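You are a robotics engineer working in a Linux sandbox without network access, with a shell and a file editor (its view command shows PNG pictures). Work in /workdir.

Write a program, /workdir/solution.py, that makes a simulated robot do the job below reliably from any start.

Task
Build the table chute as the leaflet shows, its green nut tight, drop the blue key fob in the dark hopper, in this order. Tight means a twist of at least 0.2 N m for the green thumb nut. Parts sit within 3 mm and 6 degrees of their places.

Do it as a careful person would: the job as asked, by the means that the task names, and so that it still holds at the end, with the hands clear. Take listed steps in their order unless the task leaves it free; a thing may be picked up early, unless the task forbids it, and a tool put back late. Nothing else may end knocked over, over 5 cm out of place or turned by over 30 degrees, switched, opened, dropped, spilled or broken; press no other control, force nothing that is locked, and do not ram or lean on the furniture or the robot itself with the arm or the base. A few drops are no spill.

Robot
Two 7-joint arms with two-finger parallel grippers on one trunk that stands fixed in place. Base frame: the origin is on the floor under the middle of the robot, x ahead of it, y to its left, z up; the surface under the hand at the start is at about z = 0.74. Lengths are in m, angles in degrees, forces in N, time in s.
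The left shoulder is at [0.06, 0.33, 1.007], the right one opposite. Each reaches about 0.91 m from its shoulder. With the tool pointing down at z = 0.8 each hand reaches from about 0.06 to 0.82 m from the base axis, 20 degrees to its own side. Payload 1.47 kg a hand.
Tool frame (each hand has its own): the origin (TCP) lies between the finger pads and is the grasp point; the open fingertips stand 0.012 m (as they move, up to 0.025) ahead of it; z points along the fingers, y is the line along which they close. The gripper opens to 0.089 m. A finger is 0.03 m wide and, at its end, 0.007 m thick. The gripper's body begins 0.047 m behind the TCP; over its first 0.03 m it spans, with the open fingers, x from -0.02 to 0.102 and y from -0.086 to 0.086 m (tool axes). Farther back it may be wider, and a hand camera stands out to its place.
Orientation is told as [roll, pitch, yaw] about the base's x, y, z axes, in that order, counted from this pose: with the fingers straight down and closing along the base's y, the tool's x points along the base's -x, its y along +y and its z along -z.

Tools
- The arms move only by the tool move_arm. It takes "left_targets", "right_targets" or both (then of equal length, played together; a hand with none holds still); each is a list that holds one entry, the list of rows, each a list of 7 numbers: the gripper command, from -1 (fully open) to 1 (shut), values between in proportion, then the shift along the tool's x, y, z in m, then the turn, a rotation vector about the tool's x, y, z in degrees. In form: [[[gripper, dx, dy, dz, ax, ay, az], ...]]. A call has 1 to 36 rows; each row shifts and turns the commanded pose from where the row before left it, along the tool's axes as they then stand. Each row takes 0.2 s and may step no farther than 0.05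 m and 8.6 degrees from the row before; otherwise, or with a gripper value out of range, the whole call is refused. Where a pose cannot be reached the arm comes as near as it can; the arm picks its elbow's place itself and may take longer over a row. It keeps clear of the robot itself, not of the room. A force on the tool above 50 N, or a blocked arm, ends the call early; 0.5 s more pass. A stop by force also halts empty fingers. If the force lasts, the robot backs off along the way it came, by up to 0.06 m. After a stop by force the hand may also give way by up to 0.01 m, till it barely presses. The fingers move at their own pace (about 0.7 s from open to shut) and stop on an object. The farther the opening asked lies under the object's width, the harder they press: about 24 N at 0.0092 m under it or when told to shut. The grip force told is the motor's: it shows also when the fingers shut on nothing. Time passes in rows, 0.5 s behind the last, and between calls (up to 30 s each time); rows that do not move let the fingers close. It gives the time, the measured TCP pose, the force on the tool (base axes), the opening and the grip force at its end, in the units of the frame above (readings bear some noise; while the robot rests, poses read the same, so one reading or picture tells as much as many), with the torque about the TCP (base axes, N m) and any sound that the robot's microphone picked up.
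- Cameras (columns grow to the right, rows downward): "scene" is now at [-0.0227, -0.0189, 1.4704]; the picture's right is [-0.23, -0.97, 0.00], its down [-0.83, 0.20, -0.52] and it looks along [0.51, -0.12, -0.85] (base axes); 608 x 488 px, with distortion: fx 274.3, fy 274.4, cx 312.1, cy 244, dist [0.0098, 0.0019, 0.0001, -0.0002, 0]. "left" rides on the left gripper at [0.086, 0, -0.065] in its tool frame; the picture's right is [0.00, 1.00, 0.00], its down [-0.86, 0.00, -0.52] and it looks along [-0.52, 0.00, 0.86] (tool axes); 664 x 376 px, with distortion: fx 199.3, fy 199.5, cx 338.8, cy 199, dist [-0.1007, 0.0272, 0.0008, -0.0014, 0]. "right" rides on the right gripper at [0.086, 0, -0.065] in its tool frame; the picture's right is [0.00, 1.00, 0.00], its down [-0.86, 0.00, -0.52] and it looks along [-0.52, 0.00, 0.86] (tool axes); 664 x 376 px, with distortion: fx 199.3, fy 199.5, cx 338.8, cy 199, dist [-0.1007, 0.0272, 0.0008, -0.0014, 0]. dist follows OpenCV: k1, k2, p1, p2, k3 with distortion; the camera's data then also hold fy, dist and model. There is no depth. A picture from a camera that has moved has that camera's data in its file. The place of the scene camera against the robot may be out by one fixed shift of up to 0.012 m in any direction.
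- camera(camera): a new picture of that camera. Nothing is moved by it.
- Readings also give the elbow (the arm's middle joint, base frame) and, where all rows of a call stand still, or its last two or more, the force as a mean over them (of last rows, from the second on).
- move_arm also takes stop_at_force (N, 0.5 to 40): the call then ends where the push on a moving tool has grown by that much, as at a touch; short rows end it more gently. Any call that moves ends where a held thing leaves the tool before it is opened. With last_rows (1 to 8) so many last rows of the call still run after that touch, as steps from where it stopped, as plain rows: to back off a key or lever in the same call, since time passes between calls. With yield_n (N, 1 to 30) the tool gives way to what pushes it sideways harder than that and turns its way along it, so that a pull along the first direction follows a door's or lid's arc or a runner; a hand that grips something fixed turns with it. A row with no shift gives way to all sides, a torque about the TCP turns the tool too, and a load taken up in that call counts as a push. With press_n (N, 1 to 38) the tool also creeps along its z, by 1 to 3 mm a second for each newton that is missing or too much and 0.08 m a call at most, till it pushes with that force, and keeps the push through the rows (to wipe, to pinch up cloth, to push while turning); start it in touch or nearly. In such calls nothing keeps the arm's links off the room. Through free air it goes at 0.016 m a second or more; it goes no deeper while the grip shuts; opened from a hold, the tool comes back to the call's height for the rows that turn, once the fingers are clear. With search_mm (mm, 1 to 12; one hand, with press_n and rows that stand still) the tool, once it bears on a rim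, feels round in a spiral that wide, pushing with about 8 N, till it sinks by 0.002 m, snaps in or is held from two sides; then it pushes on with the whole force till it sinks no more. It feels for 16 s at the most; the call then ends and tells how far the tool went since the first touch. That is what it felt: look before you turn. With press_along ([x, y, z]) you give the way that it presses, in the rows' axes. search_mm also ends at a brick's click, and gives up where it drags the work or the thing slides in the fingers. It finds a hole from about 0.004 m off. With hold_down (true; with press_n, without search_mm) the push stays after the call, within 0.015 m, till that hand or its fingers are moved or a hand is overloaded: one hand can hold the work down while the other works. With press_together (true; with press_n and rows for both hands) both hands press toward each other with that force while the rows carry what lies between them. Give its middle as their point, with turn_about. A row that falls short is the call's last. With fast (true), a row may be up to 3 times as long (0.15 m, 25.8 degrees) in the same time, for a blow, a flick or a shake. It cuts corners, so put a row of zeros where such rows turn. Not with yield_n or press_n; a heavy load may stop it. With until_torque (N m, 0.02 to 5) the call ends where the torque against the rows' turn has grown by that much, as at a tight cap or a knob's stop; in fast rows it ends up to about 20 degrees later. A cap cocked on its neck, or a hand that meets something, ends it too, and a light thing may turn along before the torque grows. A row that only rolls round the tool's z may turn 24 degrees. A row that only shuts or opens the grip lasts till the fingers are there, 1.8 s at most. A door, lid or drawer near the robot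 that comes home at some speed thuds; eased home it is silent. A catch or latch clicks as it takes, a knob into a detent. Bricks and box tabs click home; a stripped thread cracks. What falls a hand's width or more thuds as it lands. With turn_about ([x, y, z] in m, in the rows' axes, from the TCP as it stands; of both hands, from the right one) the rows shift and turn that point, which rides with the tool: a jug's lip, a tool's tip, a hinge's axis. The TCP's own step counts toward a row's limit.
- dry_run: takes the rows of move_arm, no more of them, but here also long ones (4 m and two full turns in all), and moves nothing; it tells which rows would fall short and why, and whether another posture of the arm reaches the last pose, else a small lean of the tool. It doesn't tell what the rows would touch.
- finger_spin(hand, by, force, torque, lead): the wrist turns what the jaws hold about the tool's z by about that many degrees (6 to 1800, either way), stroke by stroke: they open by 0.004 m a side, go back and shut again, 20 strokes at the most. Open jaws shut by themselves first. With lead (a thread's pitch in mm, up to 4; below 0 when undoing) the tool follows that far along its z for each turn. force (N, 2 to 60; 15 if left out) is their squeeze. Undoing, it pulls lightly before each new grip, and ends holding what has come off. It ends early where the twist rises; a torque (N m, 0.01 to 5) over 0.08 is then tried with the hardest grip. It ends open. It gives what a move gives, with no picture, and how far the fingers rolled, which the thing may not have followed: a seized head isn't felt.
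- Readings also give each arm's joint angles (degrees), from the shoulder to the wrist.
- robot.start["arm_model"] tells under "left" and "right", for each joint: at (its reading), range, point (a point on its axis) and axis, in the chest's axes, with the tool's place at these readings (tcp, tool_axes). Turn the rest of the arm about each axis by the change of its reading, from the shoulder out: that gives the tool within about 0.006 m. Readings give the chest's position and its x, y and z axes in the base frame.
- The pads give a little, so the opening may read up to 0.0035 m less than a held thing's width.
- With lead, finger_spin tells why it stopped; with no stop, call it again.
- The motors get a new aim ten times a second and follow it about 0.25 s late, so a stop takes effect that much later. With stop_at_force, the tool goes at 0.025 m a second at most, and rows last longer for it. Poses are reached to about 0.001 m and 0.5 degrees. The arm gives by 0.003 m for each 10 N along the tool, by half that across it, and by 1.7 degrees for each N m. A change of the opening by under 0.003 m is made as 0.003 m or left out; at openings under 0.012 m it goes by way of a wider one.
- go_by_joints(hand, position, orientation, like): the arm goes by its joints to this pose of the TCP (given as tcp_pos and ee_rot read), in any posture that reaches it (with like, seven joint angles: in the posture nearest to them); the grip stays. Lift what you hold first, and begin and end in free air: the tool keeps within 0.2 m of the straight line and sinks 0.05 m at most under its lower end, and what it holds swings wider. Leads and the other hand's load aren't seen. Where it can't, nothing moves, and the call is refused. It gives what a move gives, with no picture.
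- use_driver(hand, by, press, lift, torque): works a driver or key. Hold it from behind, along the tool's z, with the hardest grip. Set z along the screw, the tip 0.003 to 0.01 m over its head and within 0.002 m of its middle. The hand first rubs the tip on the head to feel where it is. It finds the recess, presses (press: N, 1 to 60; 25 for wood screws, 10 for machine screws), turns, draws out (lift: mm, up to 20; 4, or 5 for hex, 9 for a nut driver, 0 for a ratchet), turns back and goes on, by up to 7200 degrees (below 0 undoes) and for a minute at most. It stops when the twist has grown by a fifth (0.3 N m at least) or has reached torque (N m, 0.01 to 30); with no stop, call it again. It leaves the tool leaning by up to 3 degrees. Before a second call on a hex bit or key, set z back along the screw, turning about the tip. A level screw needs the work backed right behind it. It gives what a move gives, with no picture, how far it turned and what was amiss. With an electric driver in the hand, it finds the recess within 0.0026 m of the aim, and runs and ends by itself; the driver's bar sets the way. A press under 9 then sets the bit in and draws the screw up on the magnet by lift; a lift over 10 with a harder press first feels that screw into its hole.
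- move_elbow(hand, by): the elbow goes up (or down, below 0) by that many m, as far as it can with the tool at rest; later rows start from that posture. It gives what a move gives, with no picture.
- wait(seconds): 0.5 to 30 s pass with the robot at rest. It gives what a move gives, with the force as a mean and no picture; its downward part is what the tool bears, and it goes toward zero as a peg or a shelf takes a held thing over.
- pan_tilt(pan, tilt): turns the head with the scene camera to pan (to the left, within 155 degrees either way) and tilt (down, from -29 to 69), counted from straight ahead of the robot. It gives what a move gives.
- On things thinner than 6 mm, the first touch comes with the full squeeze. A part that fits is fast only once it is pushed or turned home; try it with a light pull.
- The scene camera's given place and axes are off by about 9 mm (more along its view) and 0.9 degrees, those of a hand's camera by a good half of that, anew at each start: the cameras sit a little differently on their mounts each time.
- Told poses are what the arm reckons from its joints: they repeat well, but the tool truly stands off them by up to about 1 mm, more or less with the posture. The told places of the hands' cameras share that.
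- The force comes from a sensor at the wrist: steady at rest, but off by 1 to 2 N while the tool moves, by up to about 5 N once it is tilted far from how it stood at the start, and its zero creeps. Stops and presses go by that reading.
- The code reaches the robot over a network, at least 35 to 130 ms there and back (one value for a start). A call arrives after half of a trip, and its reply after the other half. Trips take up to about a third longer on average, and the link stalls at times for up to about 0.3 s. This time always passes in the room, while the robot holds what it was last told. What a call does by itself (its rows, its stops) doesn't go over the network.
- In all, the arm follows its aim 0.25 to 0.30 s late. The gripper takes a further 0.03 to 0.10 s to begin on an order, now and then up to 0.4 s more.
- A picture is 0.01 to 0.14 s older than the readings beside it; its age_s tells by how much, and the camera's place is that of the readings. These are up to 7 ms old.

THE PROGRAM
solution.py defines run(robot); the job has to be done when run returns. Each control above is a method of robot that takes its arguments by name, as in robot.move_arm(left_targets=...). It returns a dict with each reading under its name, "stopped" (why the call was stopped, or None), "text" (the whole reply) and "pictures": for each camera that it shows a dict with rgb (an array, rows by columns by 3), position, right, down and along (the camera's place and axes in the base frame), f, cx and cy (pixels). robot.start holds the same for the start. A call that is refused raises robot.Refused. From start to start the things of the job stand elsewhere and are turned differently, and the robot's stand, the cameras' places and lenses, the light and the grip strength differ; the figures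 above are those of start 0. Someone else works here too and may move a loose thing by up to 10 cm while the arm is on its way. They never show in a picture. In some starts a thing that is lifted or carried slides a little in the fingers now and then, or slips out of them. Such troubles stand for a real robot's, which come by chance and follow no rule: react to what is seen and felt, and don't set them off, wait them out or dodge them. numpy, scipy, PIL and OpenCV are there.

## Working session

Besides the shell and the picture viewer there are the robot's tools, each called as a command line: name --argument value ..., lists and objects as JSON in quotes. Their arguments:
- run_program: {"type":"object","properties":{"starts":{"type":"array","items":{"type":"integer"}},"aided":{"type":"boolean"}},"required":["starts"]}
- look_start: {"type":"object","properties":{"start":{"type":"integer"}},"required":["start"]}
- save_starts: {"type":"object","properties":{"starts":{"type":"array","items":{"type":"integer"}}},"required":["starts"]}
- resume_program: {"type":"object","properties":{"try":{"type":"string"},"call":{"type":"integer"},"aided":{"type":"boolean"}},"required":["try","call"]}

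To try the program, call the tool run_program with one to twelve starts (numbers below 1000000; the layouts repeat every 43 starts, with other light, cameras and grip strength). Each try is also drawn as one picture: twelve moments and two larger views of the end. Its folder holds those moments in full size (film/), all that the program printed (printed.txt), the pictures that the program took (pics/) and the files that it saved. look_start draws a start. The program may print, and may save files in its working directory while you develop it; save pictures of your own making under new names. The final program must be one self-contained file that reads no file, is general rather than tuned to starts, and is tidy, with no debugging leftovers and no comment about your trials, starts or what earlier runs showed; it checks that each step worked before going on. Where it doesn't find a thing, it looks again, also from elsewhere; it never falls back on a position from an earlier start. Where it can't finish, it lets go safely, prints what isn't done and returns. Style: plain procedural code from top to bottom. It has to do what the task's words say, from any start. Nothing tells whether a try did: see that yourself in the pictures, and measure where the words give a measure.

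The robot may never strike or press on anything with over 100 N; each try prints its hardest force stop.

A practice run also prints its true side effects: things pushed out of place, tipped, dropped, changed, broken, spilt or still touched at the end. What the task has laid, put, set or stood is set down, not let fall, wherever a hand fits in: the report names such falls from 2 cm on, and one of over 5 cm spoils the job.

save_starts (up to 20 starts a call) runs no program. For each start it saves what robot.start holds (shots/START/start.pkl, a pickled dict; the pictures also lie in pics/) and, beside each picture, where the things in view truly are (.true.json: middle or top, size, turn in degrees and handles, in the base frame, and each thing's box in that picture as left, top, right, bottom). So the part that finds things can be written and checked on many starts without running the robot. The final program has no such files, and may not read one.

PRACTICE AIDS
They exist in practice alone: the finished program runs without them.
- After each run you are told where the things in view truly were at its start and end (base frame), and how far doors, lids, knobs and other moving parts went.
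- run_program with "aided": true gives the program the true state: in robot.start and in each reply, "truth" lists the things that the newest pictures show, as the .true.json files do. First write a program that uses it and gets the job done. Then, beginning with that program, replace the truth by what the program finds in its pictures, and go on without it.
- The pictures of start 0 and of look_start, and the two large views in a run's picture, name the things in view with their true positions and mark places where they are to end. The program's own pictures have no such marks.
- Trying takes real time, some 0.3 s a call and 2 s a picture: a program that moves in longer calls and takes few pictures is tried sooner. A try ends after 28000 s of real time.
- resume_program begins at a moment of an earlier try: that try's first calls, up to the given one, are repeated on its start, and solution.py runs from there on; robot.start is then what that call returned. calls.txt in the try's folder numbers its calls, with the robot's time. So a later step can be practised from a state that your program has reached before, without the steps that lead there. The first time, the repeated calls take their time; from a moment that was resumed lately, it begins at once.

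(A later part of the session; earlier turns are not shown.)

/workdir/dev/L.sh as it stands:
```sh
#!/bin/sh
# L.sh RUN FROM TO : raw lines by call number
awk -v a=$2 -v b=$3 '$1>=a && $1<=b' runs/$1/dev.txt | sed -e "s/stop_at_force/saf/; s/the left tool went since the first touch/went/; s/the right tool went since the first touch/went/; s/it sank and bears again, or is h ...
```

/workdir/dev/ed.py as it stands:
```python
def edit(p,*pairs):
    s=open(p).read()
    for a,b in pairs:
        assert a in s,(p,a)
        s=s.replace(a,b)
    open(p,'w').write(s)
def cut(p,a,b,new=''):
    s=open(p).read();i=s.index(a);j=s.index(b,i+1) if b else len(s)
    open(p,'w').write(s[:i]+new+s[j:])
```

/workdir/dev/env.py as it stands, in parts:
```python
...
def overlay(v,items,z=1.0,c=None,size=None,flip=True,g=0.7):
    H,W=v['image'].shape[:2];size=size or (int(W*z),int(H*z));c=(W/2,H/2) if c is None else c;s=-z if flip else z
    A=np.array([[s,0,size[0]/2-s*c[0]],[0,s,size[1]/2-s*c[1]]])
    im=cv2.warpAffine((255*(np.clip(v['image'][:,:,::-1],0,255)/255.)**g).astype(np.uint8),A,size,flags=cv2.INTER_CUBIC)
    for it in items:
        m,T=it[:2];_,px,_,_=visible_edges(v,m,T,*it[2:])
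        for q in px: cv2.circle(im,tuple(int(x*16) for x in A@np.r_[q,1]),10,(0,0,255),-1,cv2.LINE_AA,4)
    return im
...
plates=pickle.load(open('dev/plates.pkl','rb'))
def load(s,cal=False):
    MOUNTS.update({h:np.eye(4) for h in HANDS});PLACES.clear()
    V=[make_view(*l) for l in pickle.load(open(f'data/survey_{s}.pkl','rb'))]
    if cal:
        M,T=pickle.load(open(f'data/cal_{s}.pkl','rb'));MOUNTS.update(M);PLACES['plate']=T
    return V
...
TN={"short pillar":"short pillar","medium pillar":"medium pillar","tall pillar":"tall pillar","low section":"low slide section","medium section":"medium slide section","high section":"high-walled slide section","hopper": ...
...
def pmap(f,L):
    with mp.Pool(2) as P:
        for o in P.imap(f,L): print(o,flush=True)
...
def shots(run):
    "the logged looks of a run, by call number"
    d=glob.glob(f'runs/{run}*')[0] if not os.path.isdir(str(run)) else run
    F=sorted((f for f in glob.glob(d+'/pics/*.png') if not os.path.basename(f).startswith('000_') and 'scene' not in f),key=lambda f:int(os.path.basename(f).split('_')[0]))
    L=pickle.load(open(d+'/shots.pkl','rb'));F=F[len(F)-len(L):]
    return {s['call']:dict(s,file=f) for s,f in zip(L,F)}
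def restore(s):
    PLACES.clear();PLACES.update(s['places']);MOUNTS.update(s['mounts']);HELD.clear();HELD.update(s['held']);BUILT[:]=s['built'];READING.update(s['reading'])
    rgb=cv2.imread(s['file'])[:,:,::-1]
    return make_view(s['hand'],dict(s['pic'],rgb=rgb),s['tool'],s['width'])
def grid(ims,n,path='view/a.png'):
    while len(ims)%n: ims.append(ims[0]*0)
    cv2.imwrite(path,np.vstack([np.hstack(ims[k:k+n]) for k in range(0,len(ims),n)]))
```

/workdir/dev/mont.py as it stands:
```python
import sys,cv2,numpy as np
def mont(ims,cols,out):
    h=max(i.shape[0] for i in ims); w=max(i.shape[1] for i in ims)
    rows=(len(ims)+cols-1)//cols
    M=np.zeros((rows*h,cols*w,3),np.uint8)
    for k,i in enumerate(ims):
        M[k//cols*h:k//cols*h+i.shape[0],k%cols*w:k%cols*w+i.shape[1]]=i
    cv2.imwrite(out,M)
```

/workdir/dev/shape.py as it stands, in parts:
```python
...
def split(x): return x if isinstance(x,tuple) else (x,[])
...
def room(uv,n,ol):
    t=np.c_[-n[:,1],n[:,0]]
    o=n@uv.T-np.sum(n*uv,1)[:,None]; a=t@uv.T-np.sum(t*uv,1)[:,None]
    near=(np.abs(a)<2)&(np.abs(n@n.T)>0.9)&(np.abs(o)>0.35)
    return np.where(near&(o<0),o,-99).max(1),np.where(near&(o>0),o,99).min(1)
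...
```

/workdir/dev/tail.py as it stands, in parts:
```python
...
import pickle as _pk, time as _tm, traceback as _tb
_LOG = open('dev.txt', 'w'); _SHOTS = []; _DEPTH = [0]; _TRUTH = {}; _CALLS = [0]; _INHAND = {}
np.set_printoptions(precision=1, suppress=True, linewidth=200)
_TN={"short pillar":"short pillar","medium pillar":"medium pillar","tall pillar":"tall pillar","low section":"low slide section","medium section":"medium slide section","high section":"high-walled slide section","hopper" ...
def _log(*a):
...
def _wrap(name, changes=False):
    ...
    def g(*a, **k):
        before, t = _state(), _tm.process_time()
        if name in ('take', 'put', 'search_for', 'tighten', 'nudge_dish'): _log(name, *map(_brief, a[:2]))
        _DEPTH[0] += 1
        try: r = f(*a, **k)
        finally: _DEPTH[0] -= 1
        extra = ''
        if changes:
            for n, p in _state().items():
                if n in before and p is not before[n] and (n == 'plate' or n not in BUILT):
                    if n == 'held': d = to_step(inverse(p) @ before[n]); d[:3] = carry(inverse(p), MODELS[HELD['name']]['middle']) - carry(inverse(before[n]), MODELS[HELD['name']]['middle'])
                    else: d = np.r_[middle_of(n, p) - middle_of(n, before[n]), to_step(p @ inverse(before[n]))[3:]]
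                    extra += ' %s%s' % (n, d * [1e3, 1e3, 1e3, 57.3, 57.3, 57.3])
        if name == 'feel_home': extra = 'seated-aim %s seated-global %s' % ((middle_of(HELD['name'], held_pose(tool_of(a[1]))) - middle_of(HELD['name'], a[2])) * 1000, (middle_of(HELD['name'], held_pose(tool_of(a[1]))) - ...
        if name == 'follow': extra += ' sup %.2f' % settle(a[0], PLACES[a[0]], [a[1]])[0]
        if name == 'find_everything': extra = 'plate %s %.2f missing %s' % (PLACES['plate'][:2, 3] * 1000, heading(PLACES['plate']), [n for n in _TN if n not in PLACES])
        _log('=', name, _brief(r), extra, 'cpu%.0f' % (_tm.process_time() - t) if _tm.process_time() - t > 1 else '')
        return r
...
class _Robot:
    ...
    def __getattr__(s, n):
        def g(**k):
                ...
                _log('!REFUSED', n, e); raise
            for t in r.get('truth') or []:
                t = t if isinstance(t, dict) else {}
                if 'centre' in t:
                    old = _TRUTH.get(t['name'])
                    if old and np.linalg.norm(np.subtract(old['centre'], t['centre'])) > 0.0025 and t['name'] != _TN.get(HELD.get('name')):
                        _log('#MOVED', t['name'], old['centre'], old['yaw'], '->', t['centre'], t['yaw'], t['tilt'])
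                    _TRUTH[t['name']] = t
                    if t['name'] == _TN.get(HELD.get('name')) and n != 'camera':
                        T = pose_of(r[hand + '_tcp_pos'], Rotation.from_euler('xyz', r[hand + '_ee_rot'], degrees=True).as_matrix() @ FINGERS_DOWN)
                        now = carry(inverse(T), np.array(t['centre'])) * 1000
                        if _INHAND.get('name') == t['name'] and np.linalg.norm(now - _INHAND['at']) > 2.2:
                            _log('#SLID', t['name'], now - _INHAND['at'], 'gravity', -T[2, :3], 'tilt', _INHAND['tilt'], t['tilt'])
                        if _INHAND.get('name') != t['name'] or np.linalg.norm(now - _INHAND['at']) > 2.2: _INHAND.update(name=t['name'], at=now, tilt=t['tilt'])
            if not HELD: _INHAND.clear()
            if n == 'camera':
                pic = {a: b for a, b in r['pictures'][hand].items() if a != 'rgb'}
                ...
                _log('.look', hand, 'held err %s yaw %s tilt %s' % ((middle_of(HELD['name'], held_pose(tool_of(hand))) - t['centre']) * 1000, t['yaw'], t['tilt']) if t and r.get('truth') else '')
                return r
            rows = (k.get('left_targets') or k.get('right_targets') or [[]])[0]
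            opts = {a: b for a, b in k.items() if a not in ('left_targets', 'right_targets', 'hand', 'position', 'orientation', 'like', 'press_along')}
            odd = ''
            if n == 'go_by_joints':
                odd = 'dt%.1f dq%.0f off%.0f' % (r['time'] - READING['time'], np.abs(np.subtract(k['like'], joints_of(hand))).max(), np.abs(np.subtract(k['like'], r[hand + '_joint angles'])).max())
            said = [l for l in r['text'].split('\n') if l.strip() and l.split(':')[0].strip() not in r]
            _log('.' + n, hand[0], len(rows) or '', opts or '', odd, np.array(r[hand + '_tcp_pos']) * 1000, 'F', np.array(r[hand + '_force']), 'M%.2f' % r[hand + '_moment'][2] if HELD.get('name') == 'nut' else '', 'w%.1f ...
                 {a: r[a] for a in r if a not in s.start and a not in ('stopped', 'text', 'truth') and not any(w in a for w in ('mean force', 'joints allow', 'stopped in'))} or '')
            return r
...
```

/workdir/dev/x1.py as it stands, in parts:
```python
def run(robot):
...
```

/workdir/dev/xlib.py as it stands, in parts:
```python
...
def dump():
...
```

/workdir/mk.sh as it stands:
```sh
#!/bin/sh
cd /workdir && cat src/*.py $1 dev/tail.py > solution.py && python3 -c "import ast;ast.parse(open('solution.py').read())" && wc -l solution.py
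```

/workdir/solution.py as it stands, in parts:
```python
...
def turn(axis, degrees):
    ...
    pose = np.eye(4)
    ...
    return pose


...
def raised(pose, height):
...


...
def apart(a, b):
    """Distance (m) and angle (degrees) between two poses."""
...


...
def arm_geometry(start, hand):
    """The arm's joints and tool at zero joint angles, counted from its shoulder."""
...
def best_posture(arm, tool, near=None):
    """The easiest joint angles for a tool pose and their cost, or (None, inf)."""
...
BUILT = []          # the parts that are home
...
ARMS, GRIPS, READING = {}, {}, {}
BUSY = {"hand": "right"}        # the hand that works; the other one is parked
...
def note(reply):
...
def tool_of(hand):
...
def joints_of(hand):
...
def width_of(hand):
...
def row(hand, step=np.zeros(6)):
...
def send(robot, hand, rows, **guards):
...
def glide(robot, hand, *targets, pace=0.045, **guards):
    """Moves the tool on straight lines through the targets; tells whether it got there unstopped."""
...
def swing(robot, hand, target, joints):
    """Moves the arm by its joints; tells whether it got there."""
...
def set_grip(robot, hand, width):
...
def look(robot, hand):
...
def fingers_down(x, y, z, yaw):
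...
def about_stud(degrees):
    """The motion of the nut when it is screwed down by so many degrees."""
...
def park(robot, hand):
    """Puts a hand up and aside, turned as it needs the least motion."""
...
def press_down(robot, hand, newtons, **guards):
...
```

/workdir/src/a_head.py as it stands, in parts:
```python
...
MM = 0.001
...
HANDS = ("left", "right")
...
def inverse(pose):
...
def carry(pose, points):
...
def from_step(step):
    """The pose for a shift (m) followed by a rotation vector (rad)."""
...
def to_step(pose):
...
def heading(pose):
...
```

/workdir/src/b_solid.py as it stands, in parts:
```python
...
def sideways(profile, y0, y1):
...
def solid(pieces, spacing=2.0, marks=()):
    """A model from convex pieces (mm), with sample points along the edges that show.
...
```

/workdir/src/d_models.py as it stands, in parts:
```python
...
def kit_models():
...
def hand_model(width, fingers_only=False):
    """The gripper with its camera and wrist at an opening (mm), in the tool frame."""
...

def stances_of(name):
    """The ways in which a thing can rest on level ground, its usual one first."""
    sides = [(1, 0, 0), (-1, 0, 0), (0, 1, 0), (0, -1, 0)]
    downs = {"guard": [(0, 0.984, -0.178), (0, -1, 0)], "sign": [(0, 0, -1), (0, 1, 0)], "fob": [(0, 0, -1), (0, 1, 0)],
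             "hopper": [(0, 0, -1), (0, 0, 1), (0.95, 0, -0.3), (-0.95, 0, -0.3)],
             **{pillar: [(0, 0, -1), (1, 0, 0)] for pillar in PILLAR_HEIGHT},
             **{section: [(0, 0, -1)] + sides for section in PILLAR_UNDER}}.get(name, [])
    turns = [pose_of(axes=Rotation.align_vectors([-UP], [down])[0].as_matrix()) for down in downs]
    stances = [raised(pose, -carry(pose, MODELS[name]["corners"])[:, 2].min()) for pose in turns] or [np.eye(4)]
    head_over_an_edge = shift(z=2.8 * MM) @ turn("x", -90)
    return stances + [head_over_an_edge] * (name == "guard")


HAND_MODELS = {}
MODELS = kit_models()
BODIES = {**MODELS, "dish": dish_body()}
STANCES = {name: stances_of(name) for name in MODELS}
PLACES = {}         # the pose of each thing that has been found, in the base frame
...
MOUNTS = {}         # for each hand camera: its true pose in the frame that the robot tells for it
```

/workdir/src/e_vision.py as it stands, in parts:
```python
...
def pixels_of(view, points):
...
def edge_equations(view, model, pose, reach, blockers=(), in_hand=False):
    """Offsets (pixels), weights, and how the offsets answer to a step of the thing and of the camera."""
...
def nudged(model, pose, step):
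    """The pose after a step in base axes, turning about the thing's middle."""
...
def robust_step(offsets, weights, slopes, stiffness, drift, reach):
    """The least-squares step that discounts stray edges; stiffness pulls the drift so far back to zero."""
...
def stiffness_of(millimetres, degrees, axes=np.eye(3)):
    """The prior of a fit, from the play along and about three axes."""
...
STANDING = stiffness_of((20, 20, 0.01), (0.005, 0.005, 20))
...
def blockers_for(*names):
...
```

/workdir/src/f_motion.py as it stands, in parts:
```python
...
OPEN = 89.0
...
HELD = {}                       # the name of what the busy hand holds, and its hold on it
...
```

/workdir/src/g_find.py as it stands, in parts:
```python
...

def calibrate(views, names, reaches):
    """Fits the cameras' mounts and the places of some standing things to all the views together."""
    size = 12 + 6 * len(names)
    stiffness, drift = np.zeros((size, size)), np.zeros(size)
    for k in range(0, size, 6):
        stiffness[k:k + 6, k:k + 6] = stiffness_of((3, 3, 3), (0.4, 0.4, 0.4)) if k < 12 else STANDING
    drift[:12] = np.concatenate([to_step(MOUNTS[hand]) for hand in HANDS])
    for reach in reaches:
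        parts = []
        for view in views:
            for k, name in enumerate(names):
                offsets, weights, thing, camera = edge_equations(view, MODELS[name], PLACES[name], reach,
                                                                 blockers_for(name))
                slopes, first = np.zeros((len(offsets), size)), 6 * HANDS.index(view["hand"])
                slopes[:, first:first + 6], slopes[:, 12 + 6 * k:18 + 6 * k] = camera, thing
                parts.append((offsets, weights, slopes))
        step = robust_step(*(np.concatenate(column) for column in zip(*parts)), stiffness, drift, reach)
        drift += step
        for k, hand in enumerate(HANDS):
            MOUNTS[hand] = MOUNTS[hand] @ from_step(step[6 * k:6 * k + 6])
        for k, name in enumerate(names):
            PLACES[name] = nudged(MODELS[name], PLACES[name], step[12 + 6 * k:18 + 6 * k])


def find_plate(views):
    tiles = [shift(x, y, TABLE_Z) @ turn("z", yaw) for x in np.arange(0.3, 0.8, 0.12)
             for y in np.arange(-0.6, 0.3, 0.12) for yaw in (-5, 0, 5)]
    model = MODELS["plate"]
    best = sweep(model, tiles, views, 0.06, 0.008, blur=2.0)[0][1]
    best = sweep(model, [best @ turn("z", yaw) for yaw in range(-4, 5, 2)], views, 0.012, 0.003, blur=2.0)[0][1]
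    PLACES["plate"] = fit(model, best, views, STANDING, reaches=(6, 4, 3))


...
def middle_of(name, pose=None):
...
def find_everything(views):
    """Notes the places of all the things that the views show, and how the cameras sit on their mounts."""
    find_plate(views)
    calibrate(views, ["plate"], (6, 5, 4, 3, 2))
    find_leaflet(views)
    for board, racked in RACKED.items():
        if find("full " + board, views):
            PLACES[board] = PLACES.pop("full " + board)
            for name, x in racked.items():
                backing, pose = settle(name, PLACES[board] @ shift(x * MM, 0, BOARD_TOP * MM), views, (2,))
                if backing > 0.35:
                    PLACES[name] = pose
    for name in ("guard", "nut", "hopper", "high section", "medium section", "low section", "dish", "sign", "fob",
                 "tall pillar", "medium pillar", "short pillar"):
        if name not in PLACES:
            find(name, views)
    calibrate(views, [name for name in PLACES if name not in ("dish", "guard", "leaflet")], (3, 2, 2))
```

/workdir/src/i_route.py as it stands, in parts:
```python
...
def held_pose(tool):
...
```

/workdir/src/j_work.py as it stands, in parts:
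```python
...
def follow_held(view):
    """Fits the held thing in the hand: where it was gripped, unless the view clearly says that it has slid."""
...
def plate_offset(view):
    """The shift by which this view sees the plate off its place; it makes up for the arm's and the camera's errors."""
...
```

View /workdir/view/a.png

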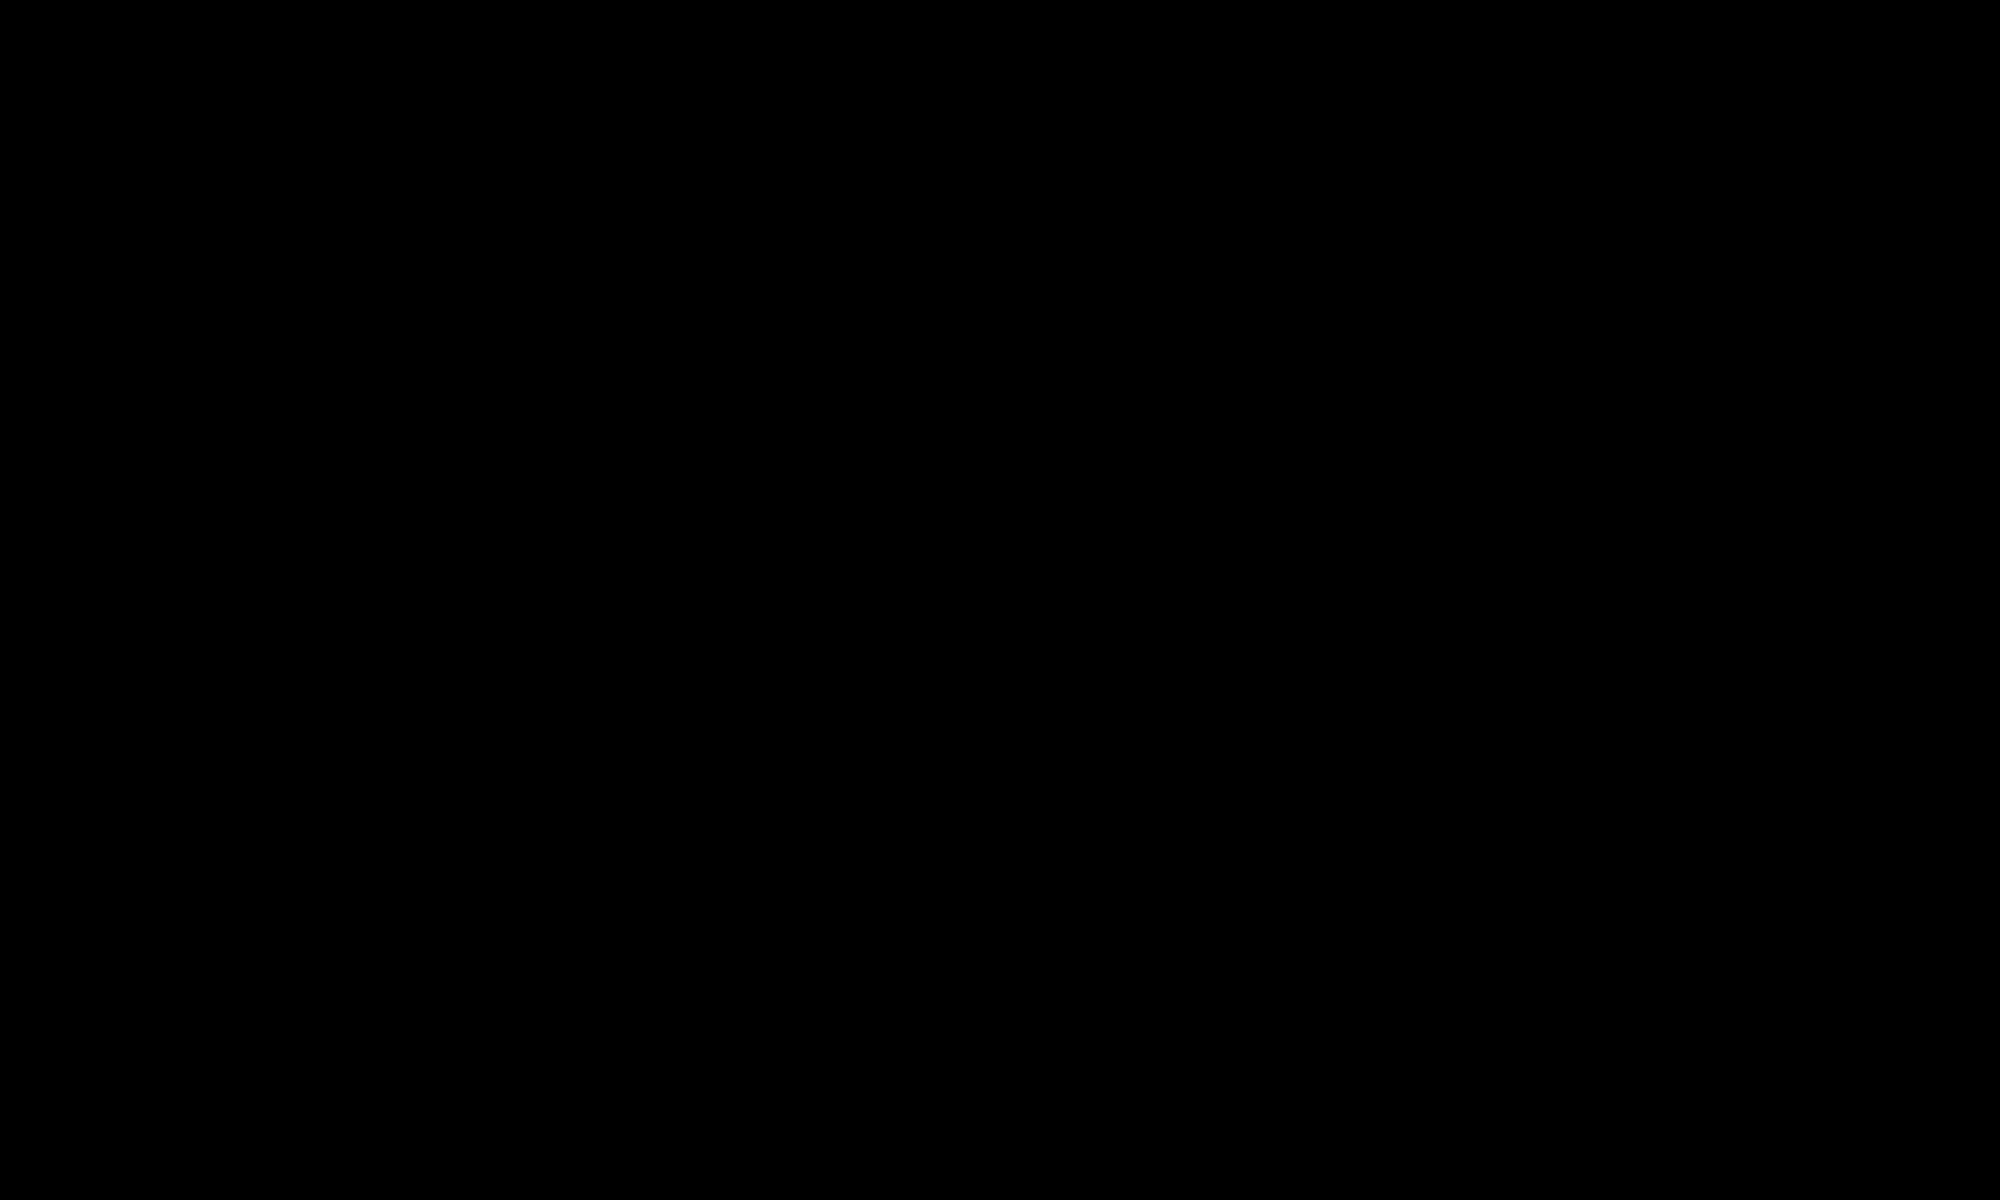

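```bash
cd /workdir && cat > /tmp/e.py <<'E'
exec(open('dev/ed.py').read())
edit('src/d_models.py',('''def stances_of(name):''','''def open_pads():
    """The outlines of the open fingers' pads that a hand's own camera sees against the room."""
    outline = [(-15.6, -30), (15.6, -30), (15.6, 9.1), (13.6, 11.1), (-13.6, 11.1), (-15.6, 9.1)]
    model = solid([sideways(outline, 45.1, 51.7), sideways(outline, -51.7, -45.1)], 0.8)
    x, _, z = model["points"].T / MM
    keep = z > np.where(x < 0, -17, 3)
    return {**model, **{key: model[key][keep] for key in ("points", "along", "left", "right")}, "sharp": z[keep] > np.inf}


def stances_of(name):'''),
('MODELS = kit_models()\n','MODELS, OPEN_PADS = kit_models(), open_pads()\n'))
cut('src/g_find.py','def calibrate(','def find_plate','''def calibrate(views, names, reaches):
    """Fits the cameras' mounts and the places of some standing things to all the views together.

    The hands' own open fingers, which stand close to the lenses, tell a shifted camera from a turned one.
    """
    size = 12 + 6 * len(names)
    stiffness, drift = np.zeros((size, size)), np.zeros(size)
    for k in range(0, size, 6):
        stiffness[k:k + 6, k:k + 6] = stiffness_of((6, 6, 6), (0.5, 0.5, 0.5)) if k < 12 else STANDING
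    drift[:12] = np.concatenate([to_step(MOUNTS[hand]) for hand in HANDS])
    for reach in reaches:
        parts = []
        for view in views:
            found = [edge_equations(view, MODELS[name], PLACES[name], reach, blockers_for(name)) for name in names]
            if view["width"] > OPEN - 0.6:
                found.append(edge_equations(view, OPEN_PADS, view["tool"], reach + 1, in_hand=True))
            for k, (offsets, weights, thing, camera) in enumerate(found):
                slopes, first = np.zeros((len(offsets), size + 6)), 6 * HANDS.index(view["hand"])
                slopes[:, first:first + 6], slopes[:, 12 + 6 * k:18 + 6 * k] = camera, thing
                parts.append((offsets, weights, slopes[:, :size]))
        step = robust_step(*(np.concatenate(column) for column in zip(*parts)), stiffness, drift, reach)
        drift += step
        for k, hand in enumerate(HANDS):
            MOUNTS[hand] = MOUNTS[hand] @ from_step(step[6 * k:6 * k + 6])
        for k, name in enumerate(names):
            PLACES[name] = nudged(MODELS[name], PLACES[name], step[12 + 6 * k:18 + 6 * k])


''')
edit('src/g_find.py',('calibrate(views, ["plate"], (6, 5, 4, 3, 2))','calibrate(views, ["plate"], (8, 8, 6, 5, 4, 3, 2))'))
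E
python3 /tmp/e.py; cat > dev/c4.py <<'E'
exec(open('dev/env.py').read())
def go(run):
    S=shots(run);L=[s for s in S.values() if s['call']<=20];V=[restore(s) for s in L]
    Mb,Pb=pickle.load(open('data/ba_%s.pkl'%run,'rb'))
    known=[s for s in S.values() if len(s['places'])>2][0]['places']
    MOUNTS.update({h:np.eye(4) for h in HANDS});P=PLACES['plate'];PLACES.clear();PLACES['plate']=P
    calibrate(V,['plate'],(8,8,6,5,4,3,2))
    PLACES.update({k:v for k,v in known.items() if k!='plate'})
    calibrate(V,[n for n in PLACES if n not in("dish","guard","leaflet")] if len(sys.argv)>1 else ['plate'],(3,2,2))
    f=lambda m:(to_step(m)*[1e3,1e3,1e3,57.3,57.3,57.3]).round(1)
    o='%s dP %s %.2f '%(run,((PLACES['plate']-Pb)[:2,3]*1000).round(1),heading(PLACES['plate']))+' '.join('%s'%f(inverse(Mb[h])@MOUNTS[h]) for h in HANDS)
    M,P=dict(MOUNTS),PLACES['plate'];pickle.dump((M,P),open('data/cal_%s.pkl'%run,'wb'))
    for s in S.values():
        if not s['held'] or s['tool'][2,3]<0.8 or np.linalg.norm(s['tool'][:2,3]-P[:2,3]-(0,0.1))>0.22 or not s['truth']: continue
        v=restore(s);MOUNTS.update(M);PLACES['plate']=P
        n=HELD['name'];a=middle_of(n,held_pose(v['tool']));follow_held(v);b=middle_of(n,held_pose(v['tool']))
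        t=[x for x in s['truth'] if x['name']==TN[n] and 'centre' in x]
        e=(b-t[0]['centre'])[:2]*1000;pe=(plate_offset(v)@P)[:2,3]*1000-plates[int(run.split('start')[1])%43]*1000-(.5,.4)
        o+='\n   %d %s %s cam%.0f held err %s plate err %s miss %s'%(s['call'],s['hand'][0],n[:8],heading(v['tool']),e.round(1),pe.round(1),(pe-e).round(1))
    return o
pmap(go,[f[8:-4] for f in sorted(glob.glob('data/ba_*'))])
E
python3 dev/c4.py
```

```text
010_start0 dP [-0.3 -0.2] 0.03 [-0.4 -0.2  0.4 -0.   0.   0.1] [-0.7  5.  -5.   0.5  0.2  0.1]
   34 r short pi cam-90 held err [1.2 1.9] plate err [-0.1 -0.5] miss [-1.4 -2.5]
   57 l medium p cam90 held err [-0.2 -0.5] plate err [-0.1 -0.3] miss [0.1 0.2]
   80 l tall pil cam180 held err [ 1.2 -0.4] plate err [ 0.2 -0.6] miss [-1.  -0.1]
   103 l low sect cam90 held err [-0.3 -0.4] plate err [-0.3 -0.7] miss [ 0.1 -0.4]
   126 l medium s cam90 held err [-0.2 -0.7] plate err [-0. -0.] miss [0.1 0.6]
   148 l high sec cam-90 held err [0. 0.] plate err [ 0.2 -0.3] miss [ 0.2 -0.3]
   169 r hopper cam-0 held err [-1.2  0.4] plate err [1.1 0.5] miss [2.3 0. ]
   198 r nut cam165 held err [ 2.4 -0. ] plate err [ 0.2 -2.6] miss [-2.3 -2.6]
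   273 r guard cam90 held err [ 1.  -5.3] plate err [2.4 1.1] miss [1.4 6.5]
   294 r sign cam-180 held err [ 5.1 -1. ] plate err [-0.9  0.7] miss [-6.   1.7]
   301 r sign cam-180 held err [ 8.9 -0.2] plate err [-1.5  0.5] miss [-10.5   0.7]
010_start1 dP [-0.3 -0. ] -0.03 [ 0.2 -0.5 -0.6 -0.1 -0.   0. ] [-0.6 -0.1  0.3 -0.   0.1  0. ]
   36 l short pi cam90 held err [-1.2 -0.7] plate err [-1.1 -0.4] miss [0.1 0.3]
   59 l medium p cam90 held err [-0.6 -0.7] plate err [-0.7  0. ] miss [-0.1  0.7]
   83 l tall pil cam180 held err [ 0.4 -0.9] plate err [-0.8 -0.6] miss [-1.2  0.3]
   106 l low sect cam90 held err [-0.3 -0. ] plate err [-1.1 -0.6] miss [-0.8 -0.6]
   129 l medium s cam90 held err [-0.3  0.2] plate err [-0.7  0.3] miss [-0.5  0.1]
   151 l high sec cam90 held err [-0.8 -0.3] plate err [-0.6 -0.3] miss [ 0.2 -0. ]
   173 r hopper cam0 held err [ 0.7 -0.3] plate err [-1.  -0.8] miss [-1.7 -0.5]
   195 r nut cam45 held err [-0.3 -0.7] plate err [-1.1 -1.3] miss [-0.7 -0.6]
   446 r guard cam-91 held err [ 0.4 -1.1] plate err [-0.9 -0.2] miss [-1.3  0.8]
010_start2 dP [-0.4  0.2] -0.17 [ 1.3  0.4 -1.   0.  -0.2  0. ] [-1.5  0.9  0.8  0.1  0.2  0. ]
   36 l short pi cam90 held err [ 0.6 -0.8] plate err [-0.6  0.6] miss [-1.2  1.4]
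   59 l medium p cam90 held err [-0.7 -0.6] plate err [-0.8  1. ] miss [-0.1  1.6]
   66 l medium p cam90 held err [ 0.6 -2.3] plate err [-0.9  0.9] miss [-1.4  3.3]
   73 l medium p cam90 held err [-0.1 -3.3] plate err [-1.1  1. ] miss [-0.9  4.3]
010_start3 dP [ 0.4 -0.1] 0.05 [-0.5 -0.8 -0.1 -0.1  0.1 -0.1] [-1.4  0.9  0.7  0.1  0.2  0. ]
   28 r short pi cam-58 held err [0.7 1.3] plate err [-0.2  1.1] miss [-0.9 -0.3]
   35 r short pi cam-90 held err [1.2 0.4] plate err [0.5 0.3] miss [-0.8 -0.1]
   57 l medium p cam90 held err [-0.5  0.4] plate err [-0.6 -0.3] miss [-0.1 -0.7]
   81 l tall pil cam-90 held err [ 0.4 -0.5] plate err [ 0.1 -1.3] miss [-0.3 -0.8]
   105 l low sect cam90 held err [ 0.5 -0.2] plate err [-0.8 -1.1] miss [-1.2 -0.9]
   128 l medium s cam90 held err [-0.2 -0.5] plate err [-0.7 -0.5] miss [-0.5  0.1]
   144 l high sec cam-82 held err [ 0.6 -2.9] plate err [ 0.1 -1.9] miss [-0.5  1.1]
   150 l high sec cam-82 held err [ 0.6 -0.7] plate err [ 0.  -2.1] miss [-0.6 -1.4]
   159 l high sec cam90 held err [-0.2 -0.7] plate err [ 0.1 -0.6] miss [0.3 0. ]
   188 r hopper cam-164 held err [1.2 0.3] plate err [ 1.1 -0.2] miss [-0.1 -0.5]
   195 r hopper cam-165 held err [1.7 0.1] plate err [ 1.1 -0.2] miss [-0.6 -0.3]
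011_start10 dP [0.9 0. ] 0.20 [ 0.1  0.4  0.   0.   0.  -0.2] [ 0.   0.1 -0.9 -0.  -0.   0.1]
011_start15 dP [-0.  -0.2] -0.12 [-0.7  0.5 -1.3  0.   0.1  0. ] [-0.6 -0.8  0.3 -0.1  0.1  0.1]
011_start2 dP [-0.5  0.6] -0.14 [ 0.   0.8 -1.7  0.  -0.   0.1] [-0.8 -0.9 -1.3 -0.1  0.1  0. ]
011_start5 dP [-0.8 -0.1] -0.13 [ 0.6 -0.2 -0.5 -0.  -0.1  0.1] [-0.5 -1.   1.2 -0.2  0.1 -0.1]
011_start6 dP [0.2 0.1] -0.03 [-0.5 -0.  -1.  -0.   0.1  0. ] [ 0.2 -0.2  0.1 -0.  -0.   0. ]
011_start8 dP [-0.1  0. ] -0.01 [-0.1 -0.3 -1.  -0.1  0.  -0. ] [-0.5 -0.6 -0.5 -0.1  0.1  0.1]
```

```bash
cd /workdir && cat > /tmp/e.py <<'E'
exec(open('dev/ed.py').read())
edit('src/g_find.py',('def calibrate(views, names, reaches):','def calibrate(views, names, reaches, with_pads=True):'),
('if view["width"] > OPEN - 0.6:','if with_pads and view["width"] > OPEN - 0.6:'),
('    calibrate(views, ["plate"], (8, 8, 6, 5, 4, 3, 2))\n','    calibrate(views, ["plate"], (6, 6, 5, 4, 3, 2), False)\n    calibrate(views, ["plate"], (5, 4, 3, 2))\n'))
edit('dev/c4.py',("    calibrate(V,['plate'],(8,8,6,5,4,3,2))\n","    calibrate(V,['plate'],(6,6,5,4,3,2),False);calibrate(V,['plate'],(5,4,3,2))\n"))
edit('dev/tail.py',("if t['name'] == _TN.get(HELD.get('name')) and n != 'camera':","if t['name'] == _TN.get(HELD.get('name')) and n != 'camera' and not _QUIET:"),('_INHAND = {}','_INHAND = {}; _QUIET = []'),
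("        _DEPTH[0] += 1\n","        _DEPTH[0] += 1\n        if name == 'tighten': _QUIET.append(1)\n"),("        extra = ''\n","        extra = ''\n        if name == 'tighten': _QUIET.clear()\n"),
("""'M%.2f' % r[hand + '_moment'][2] if""","""'M%.2f nut %s %s' % (r[hand + '_moment'][2], _TRUTH.get(_TN['nut'], {}).get('yaw'), _TRUTH.get(_TN['nut'], {}).get('centre', [0] * 3)[2]) if"""))
E
python3 /tmp/e.py; cat > dev/mkres.py <<'E'
"mkres.py RUN SHOTCALL BODY : builds solution.py with the state of that logged look, for resume_program"
import sys,pickle,base64,subprocess
exec(open('dev/env.py').read())
run,call,body=sys.argv[1],int(sys.argv[2]),sys.argv[3]
s=[x for x in pickle.load(open(f'runs/{run}/shots.pkl','rb')) if x['call']<=call][-1]
st=pickle.load(open('shots/%d/start.pkl'%(int(run.split('start')[1].split('_')[0])%43),'rb'))
L=lambda d:{k:np.asarray(v).tolist() if isinstance(v,np.ndarray) else v for k,v in d.items()}
state=dict(p=L(s['places']),m=L(s['mounts']),h=L(s['held']),b=s['built'],busy=s['hand'],a={h:L(arm_geometry(st,h)) for h in HANDS})
open('/tmp/res.py','w').write('''
def _resume(robot):
    S=%r
    A=lambda d:{k:np.array(v) if isinstance(v,list) else v for k,v in d.items()}
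    note(robot.start);PLACES.update(A(S['p']));MOUNTS.update(A(S['m']));HELD.update(A(S['h']));BUILT[:]=S['b'];BUSY['hand']=S['busy']
    for h in HANDS: ARMS[h]=A(S['a'][h]);GRIPS[h]=0.0 if HELD and h==S['busy'] else width_of(h)
'''%state+open(body).read())
subprocess.run(['./mk.sh','/tmp/res.py'])
E
cat > /tmp/x2.py <<'E'
def run(robot):
    _resume(robot); hand='right'; _QUIET.append(1)
    start=tool_of(hand)
    def arc(degs):
        poses=[tool_of(hand)]+[about_stud(d)@start for d in degs]
        send(robot,hand,[row(hand,to_step(inverse(a)@b)) for a,b in zip(poses,poses[1:])])
        _log('   off', (tool_of(hand)-poses[-1])[:3,3]*1000, apart(tool_of(hand),poses[-1])[1])
    for step,settle_rows,opening in ((7.5,0,34),(7.5,2,34),(4,2,34),(4,2,38),(4,2,38)):
        d=list(np.arange(step,60.1,step))
        arc(d+[60]*settle_rows); set_grip(robot,hand,opening); arc(d[::-1][1:]+[0]*(1+settle_rows)); set_grip(robot,hand,0)
    for k in range(2):
        press_down(robot,hand,5); start=tool_of(hand)
        arc(d+[60]*settle_rows); set_grip(robot,hand,opening); arc(d[::-1][1:]+[0]*(1+settle_rows)); set_grip(robot,hand,0)
    set_grip(robot,hand,40); T=raised(tool_of(hand),0.09); glide(robot,hand,T)
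    for k in range(3): note(robot.wait(seconds=0.5)); _log('   off', (tool_of(hand)-T)[:3,3]*1000)
    for k in range(5): send(robot,hand,[row(hand,np.array([0.0004,0,0,0,0,0]))]+[row(hand)])
    HELD.clear(); park(robot,'left')
    def to(hand, T):
        j = best_posture(ARMS[hand], T, joints_of(hand))[0]
        return j is not None and swing(robot, hand, T, j)
    to("right", fingers_down(0.42, -0.17, 1.10, 90))
    print(to("left", fingers_down(0.42, 0.07, 1.16, -90) @ turn("y", -45)))
    for yaw in (90, 180, 0):
        if to("right", fingers_down(0.42, -0.17, 1.10, yaw)):
            for w in (OPEN, 30):
                set_grip(robot, "right", w); look(robot, "left")
E
python3 dev/mkres.py 010_start1 196 /tmp/x2.py
```

```text
1808 solution.py
```

resume_program --try "010_start1" --call 196 --aided true

```text
start 1: the program ran to its end; ended at 484 s after 58 calls; force stops 0; side effects: none; picture: runs/012_start1/film.png
truly, at the start (base frame, m): short pillar middle [0.395, 0.341, 0.773], turned -100.0 degrees; low slide section middle [0.493, 0.265, 0.774], turned -67.0 degrees; medium pillar middle [0.663, 0.375, 0.797], turned -122.0 degrees; medium slide section middle [0.518, 0.395, 0.777], turned -82.0 degrees; tall pillar middle [0.694, 0.426, 0.818], turned -122.0 degrees; high-walled slide section middle [0.309, 0.38, 0.781], turned -176.0 degrees; dark hopper middle [0.578, -0.239, 0.762], turned 169.0 degrees; green sign middle [0.315, -0.225, 0.763], turned -92.0 degrees; orange dish guard middle [0.382, 0.086, 0.749], turned 51.0 degrees; green thumb nut middle [0.607, -0.129, 0.747], turned 19.0 degrees; blue key fob middle [0.319, -0.082, 0.755], turned -92.0 degrees; dark hopper top [0.583, -0.212, 0.754],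 turned 169.0 degrees; print board middle [0.317, -0.157, 0.751], turned -92.0 degrees; clear dish middle [0.49, -0.066, 0.772], turned -90.0 degrees
truly, at the end (base frame, m): low slide section middle [0.49, 0.022, 0.834], turned -90.0 degrees; medium pillar middle [0.49, 0.096, 0.799], turned 90.0 degrees; medium slide section middle [0.49, 0.089, 0.873], turned -90.0 degrees; tall pillar middle [0.49, 0.163, 0.82], turned -180.0 degrees; high-walled slide section middle [0.49, 0.158, 0.92], turned -90.0 degrees; dark hopper middle [0.518, 0.163, 0.984], turned -91.0 degrees; green sign middle [0.315, -0.225, 0.763], turned -92.0 degrees; orange dish guard middle [0.382, 0.086, 0.749], turned 51.0 degrees; green thumb nut middle [0.572, 0.162, 0.988], turned 13.0 degrees; blue key fob middle [0.319, -0.082, 0.755], turned -92.0 degrees; dark hopper top [0.49, 0.163, 0.975], turned -91.0 degrees; clear dish middle [0.49, -0.066, 0.772], turned -90.0 degrees; print board middle [0.317, -0.157, 0.751], turned -92.0 degrees
True
```

```bash
cd /workdir && dev/L.sh 012_start1 1 43 120; cat > dev/v5.py <<'E'
exec(open('dev/env.py').read())
S=shots('012_start1');M,P=pickle.load(open('data/ba_010_start1.pkl','rb'));side=[]
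for s in list(S.values())[:4]:
    v=restore(s);MOUNTS.update(M);T=tool_of('right');c=pixels_of(v,carry(T,np.array([0.0,0,-.1])))
    print(s['call'],heading(T),c)
    side.append(overlay(v,[(hand_model(width_of('right')),T,(),True)],1.9,c,(480,560),True,.6))
grid(side,4)
E
python3 dev/v5.py
```

```text
 1 377.4 mv r 8 [ 569.5 162.4 1011.9] F [ 3.1 3.3 -0.4] M0.05 nut -2.0 0.989 w26.7 
 1 379.6 off [0.2 1. 0.3] 0.29535601832450087
 2 379.6 mv r 1 [ 569.5 162.3 1011.9] F [0.2 0. 0.3] M0.01 nut -2.0 0.989 w33.5 
 3 381.1 mv r 8 [ 569.1 159.2 1011.7] F [ 0.4 -0.1 0.6] M0.02 nut -2.0 0.989 w33.5 
 3 383.3 off [-1.1 -0.7 -0.1] 0.44307894831466416
 4 383.3 mv r 1 [ 569.3 159.1 1012. ] F [0.2 0.5 0.6] M0.00 nut -2.0 0.989 w26.7 
 5 384.4 mv r 10 [ 568.2 162.7 1011.9] F [-0.8 3.9 1.2] M0.02 nut -62.0 0.989 w26.5 
 5 387.0 off [-1.1 1.3 0.3] 0.15094059817982816
 6 387.0 mv r 1 [ 568.2 162.8 1012. ] F [ 0.2 -0.1 0.6] M0.01 nut -62.0 0.989 w33.5 
 7 388.5 mv r 10 [ 571.8 158. 1011.7] F [0.3 0. 0.4] M0.02 nut -61.0 0.989 w33.5 
 7 391.1 off [ 1.6 -1.9 -0.1] 0.34522996495342445
 8 391.1 mv r 1 [ 569.7 159.6 1011.8] F [-1.8 1.4 0.7] M0.03 nut -61.0 0.989 w26.5 
 9 392.2 mv r 17 [ 569.3 162.6 1011.6] F [-2.3 3.5 1.2] M0.02 nut -121.0 0.988 w26.5 
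 9 396.3 off [ 0. 1.2 -0. ] 0.48259314956856436
 10 396.3 mv r 1 [ 569.3 162.6 1011.6] F [ 0. -0.1 0.4] M0.01 nut -121.0 0.988 w33.5 
 11 397.7 mv r 17 [ 571.8 157.2 1011.7] F [ 0.1 -0.1 0.6] M0.01 nut -114.0 0.988 w33.5 
 11 401.8 off [ 1.6 -2.7 -0.1] 0.9403625114185057
 12 401.8 mv r 1 [ 569.7 159.4 1011.9] F [-2.3 2. 1. ] M0.03 nut -114.0 0.988 w26.7 
 13 402.8 mv r 17 [ 569.1 162.4 1011.9] F [-2.6 3.7 1.2] M0.04 nut -174.0 0.988 w26.7 
 13 406.9 off [-0.2 1. 0.3] 0.4285997020278088
 14 406.9 mv r 1 [ 569.1 162.4 1011.9] F [ 0.1 -0.3 0.5] M0.02 nut -174.0 0.988 w38.1 
 15 408.4 mv r 17 [ 572. 156.7 1011.3] F [0. 0.1 0.5] M0.00 nut -174.0 0.988 w38.1 
 15 412.4 off [ 1.8 -3.2 -0.5] 0.5151490487144283
 16 412.4 mv r 1 [ 569.5 159.2 1011. ] F [-3.7 1.8 1.1] M0.05 nut -175.0 0.988 w26.7 
 17 413.7 mv r 17 [ 568.7 162.4 1010.8] F [-2.2 6.6 0.6] M0.03 nut 124.0 0.988 w26.7 
 17 417.7 off [-0.6 1. -0.8] 0.4103839881456824
 18 417.7 mv r 1 [ 568.8 162.5 1010.8] F [0.1 0.2 0.4] M-0.01 nut 124.0 0.988 w38.1 
 19 419.2 mv r 17 [ 573.1 156. 1012.7] F [-0.1 0. 0.5] M0.00 nut 125.0 0.988 w38.1 
 19 423.2 off [ 2.9 -3.9 0.9] 0.6319704485054574
 20 423.2 mv r 1 [ 569.5 159.6 1013. ] F [-3.5 2.6 1.2] M0.04 nut 125.0 0.988 w26.7 
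 21 424.3 mv r 5 {press_n: 5} [ 569.4 159.6 1013. ] F [-3.7 2.3 4.5] M0.04 nut 125.0 0.988 w26.7 
 22 425.9 mv r 17 [ 568.9 162.6 1013.1] F [-4. 3.2 4.2] M0.01 nut 64.0 0.988 w26.7 
 22 430.0 off [0.3 0.6 0.3] 0.2543477127030029
 23 430.0 mv r 1 [ 568.9 162.6 1013. ] F [0. 0.2 0.4] M-0.01 nut 64.0 0.988 w38.1 
 24 431.5 mv r 17 [ 573.1 155.5 1008.5] F [0.1 0.1 0.5] M0.01 nut 65.0 0.988 w38.1 
 24 435.5 off [ 3.7 -4.1 -4.5] 0.7635878790157513
 25 435.5 mv r 1 [ 569.2 159.2 1009.5] F [-2.3 3.3 0.4] M0.06 nut 65.0 0.988 w26.7 
 26 436.8 mv r 5 {press_n: 5} [ 569.1 159.1 1009.5] F [-4. 1.7 4.6] M0.06 nut 65.0 0.988 w26.7 
 27 438.4 mv r 17 [ 568.6 162.8 1009.1] F [-4.9 3.2 4.7] M0.02 nut 4.0 0.988 w26.7 
 27 442.5 off [ 0.6 0.8 -0.2] 0.6963756459345435
 28 442.5 mv r 1 [ 568.6 162.7 1009.2] F [0.1 0. 0.2] M0.00 nut 4.0 0.988 w38.1 
 29 444.0 mv r 17 [ 571.8 154.8 1004.4] F [0. 0. 0.3] M0.02 nut 14.0 0.988 w38.1 
 29 448.0 off [ 2.7 -4.3 -5.1] 1.1532005717275693
 30 448.0 mv r 1 [ 568. 158.5 1004.8] F [-5.1 2.1 0.7] M0.03 nut 13.0 0.988 w27.3 
 31 449.3 mv r 1 [ 568. 158.5 1004.8] F [0.3 0. 0.4] M0.01 nut 13.0 0.988 w40.5 
 32 450.7 mv r 3 [ 571.1 154.3 1092.7] F [0.1 0.1 0. ] M-0.01 nut 13.0 0.988 w40.5 
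 33 452.0 .wait r {seconds: 0.5} [ 571.4 154.4 1094.4] F [0.3 0.1 0.4] M0.01 nut 13.0 0.988 w40.5 
 33 453.1 off [ 3.4 -4.1 -0.4]
 34 453.1 .wait r {seconds: 0.5} [ 571.4 154.4 1094.5] F [0.3 0. 0.5] M0.02 nut 13.0 0.988 w40.5 
 34 454.2 off [ 3.4 -4.1 -0.3]
 35 454.2 .wait r {seconds: 0.5} [ 571.4 154.4 1094.5] F [ 0.4 -0.1 0.4] M0.02 nut 13.0 0.988 w40.5 
 35 455.4 off [ 3.4 -4.1 -0.3]
 36 455.4 mv r 2 [ 572. 154.8 1095.1] F [0.3 0. 0.3] M0.01 nut 13.0 0.988 w40.5 
 37 456.4 mv r 2 [ 572. 154.7 1094.8] F [0.2 0.2 0.5] M0.01 nut 13.0 0.988 w40.5 
 38 457.5 mv r 2 [ 572.7 156. 1094.7] F [ 0.3 -0.1 0.6] M0.02 nut 13.0 0.988 w40.5 
 39 458.6 mv r 2 [ 572.7 155.9 1095. ] F [0.2 0. 0.4] M0.01 nut 13.0 0.988 w40.5 
 40 459.6 mv r 2 [ 572.7 156. 1094.9] F [0.2 0. 0.5] M0.02 nut 13.0 0.988 w40.5 
 41 460.6 mv l 1 [ 270. 550.1 1130. ] F [ 0.2 -0.1 0.4] w75.3 
 41 461.5 = park True 
 42 461.5 gj r dt3.1 dq110 off0 [ 420.3 -170.4 1099.8] F [0.1 0.2 0.4] w40.5 
 43 464.6 gj l dt2.7 dq51 off0 [ 419.9 70.4 1159.8] F [0.1 0.4 0.5] w75.3 
46 -89.80000000000001 [339.292 281.474]
48 -89.80000000000001 [339.286 281.474]
51 -0.1000000000000008 [339.481 281.354]
53 -0.1000000000000008 [339.481 281.354]
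```

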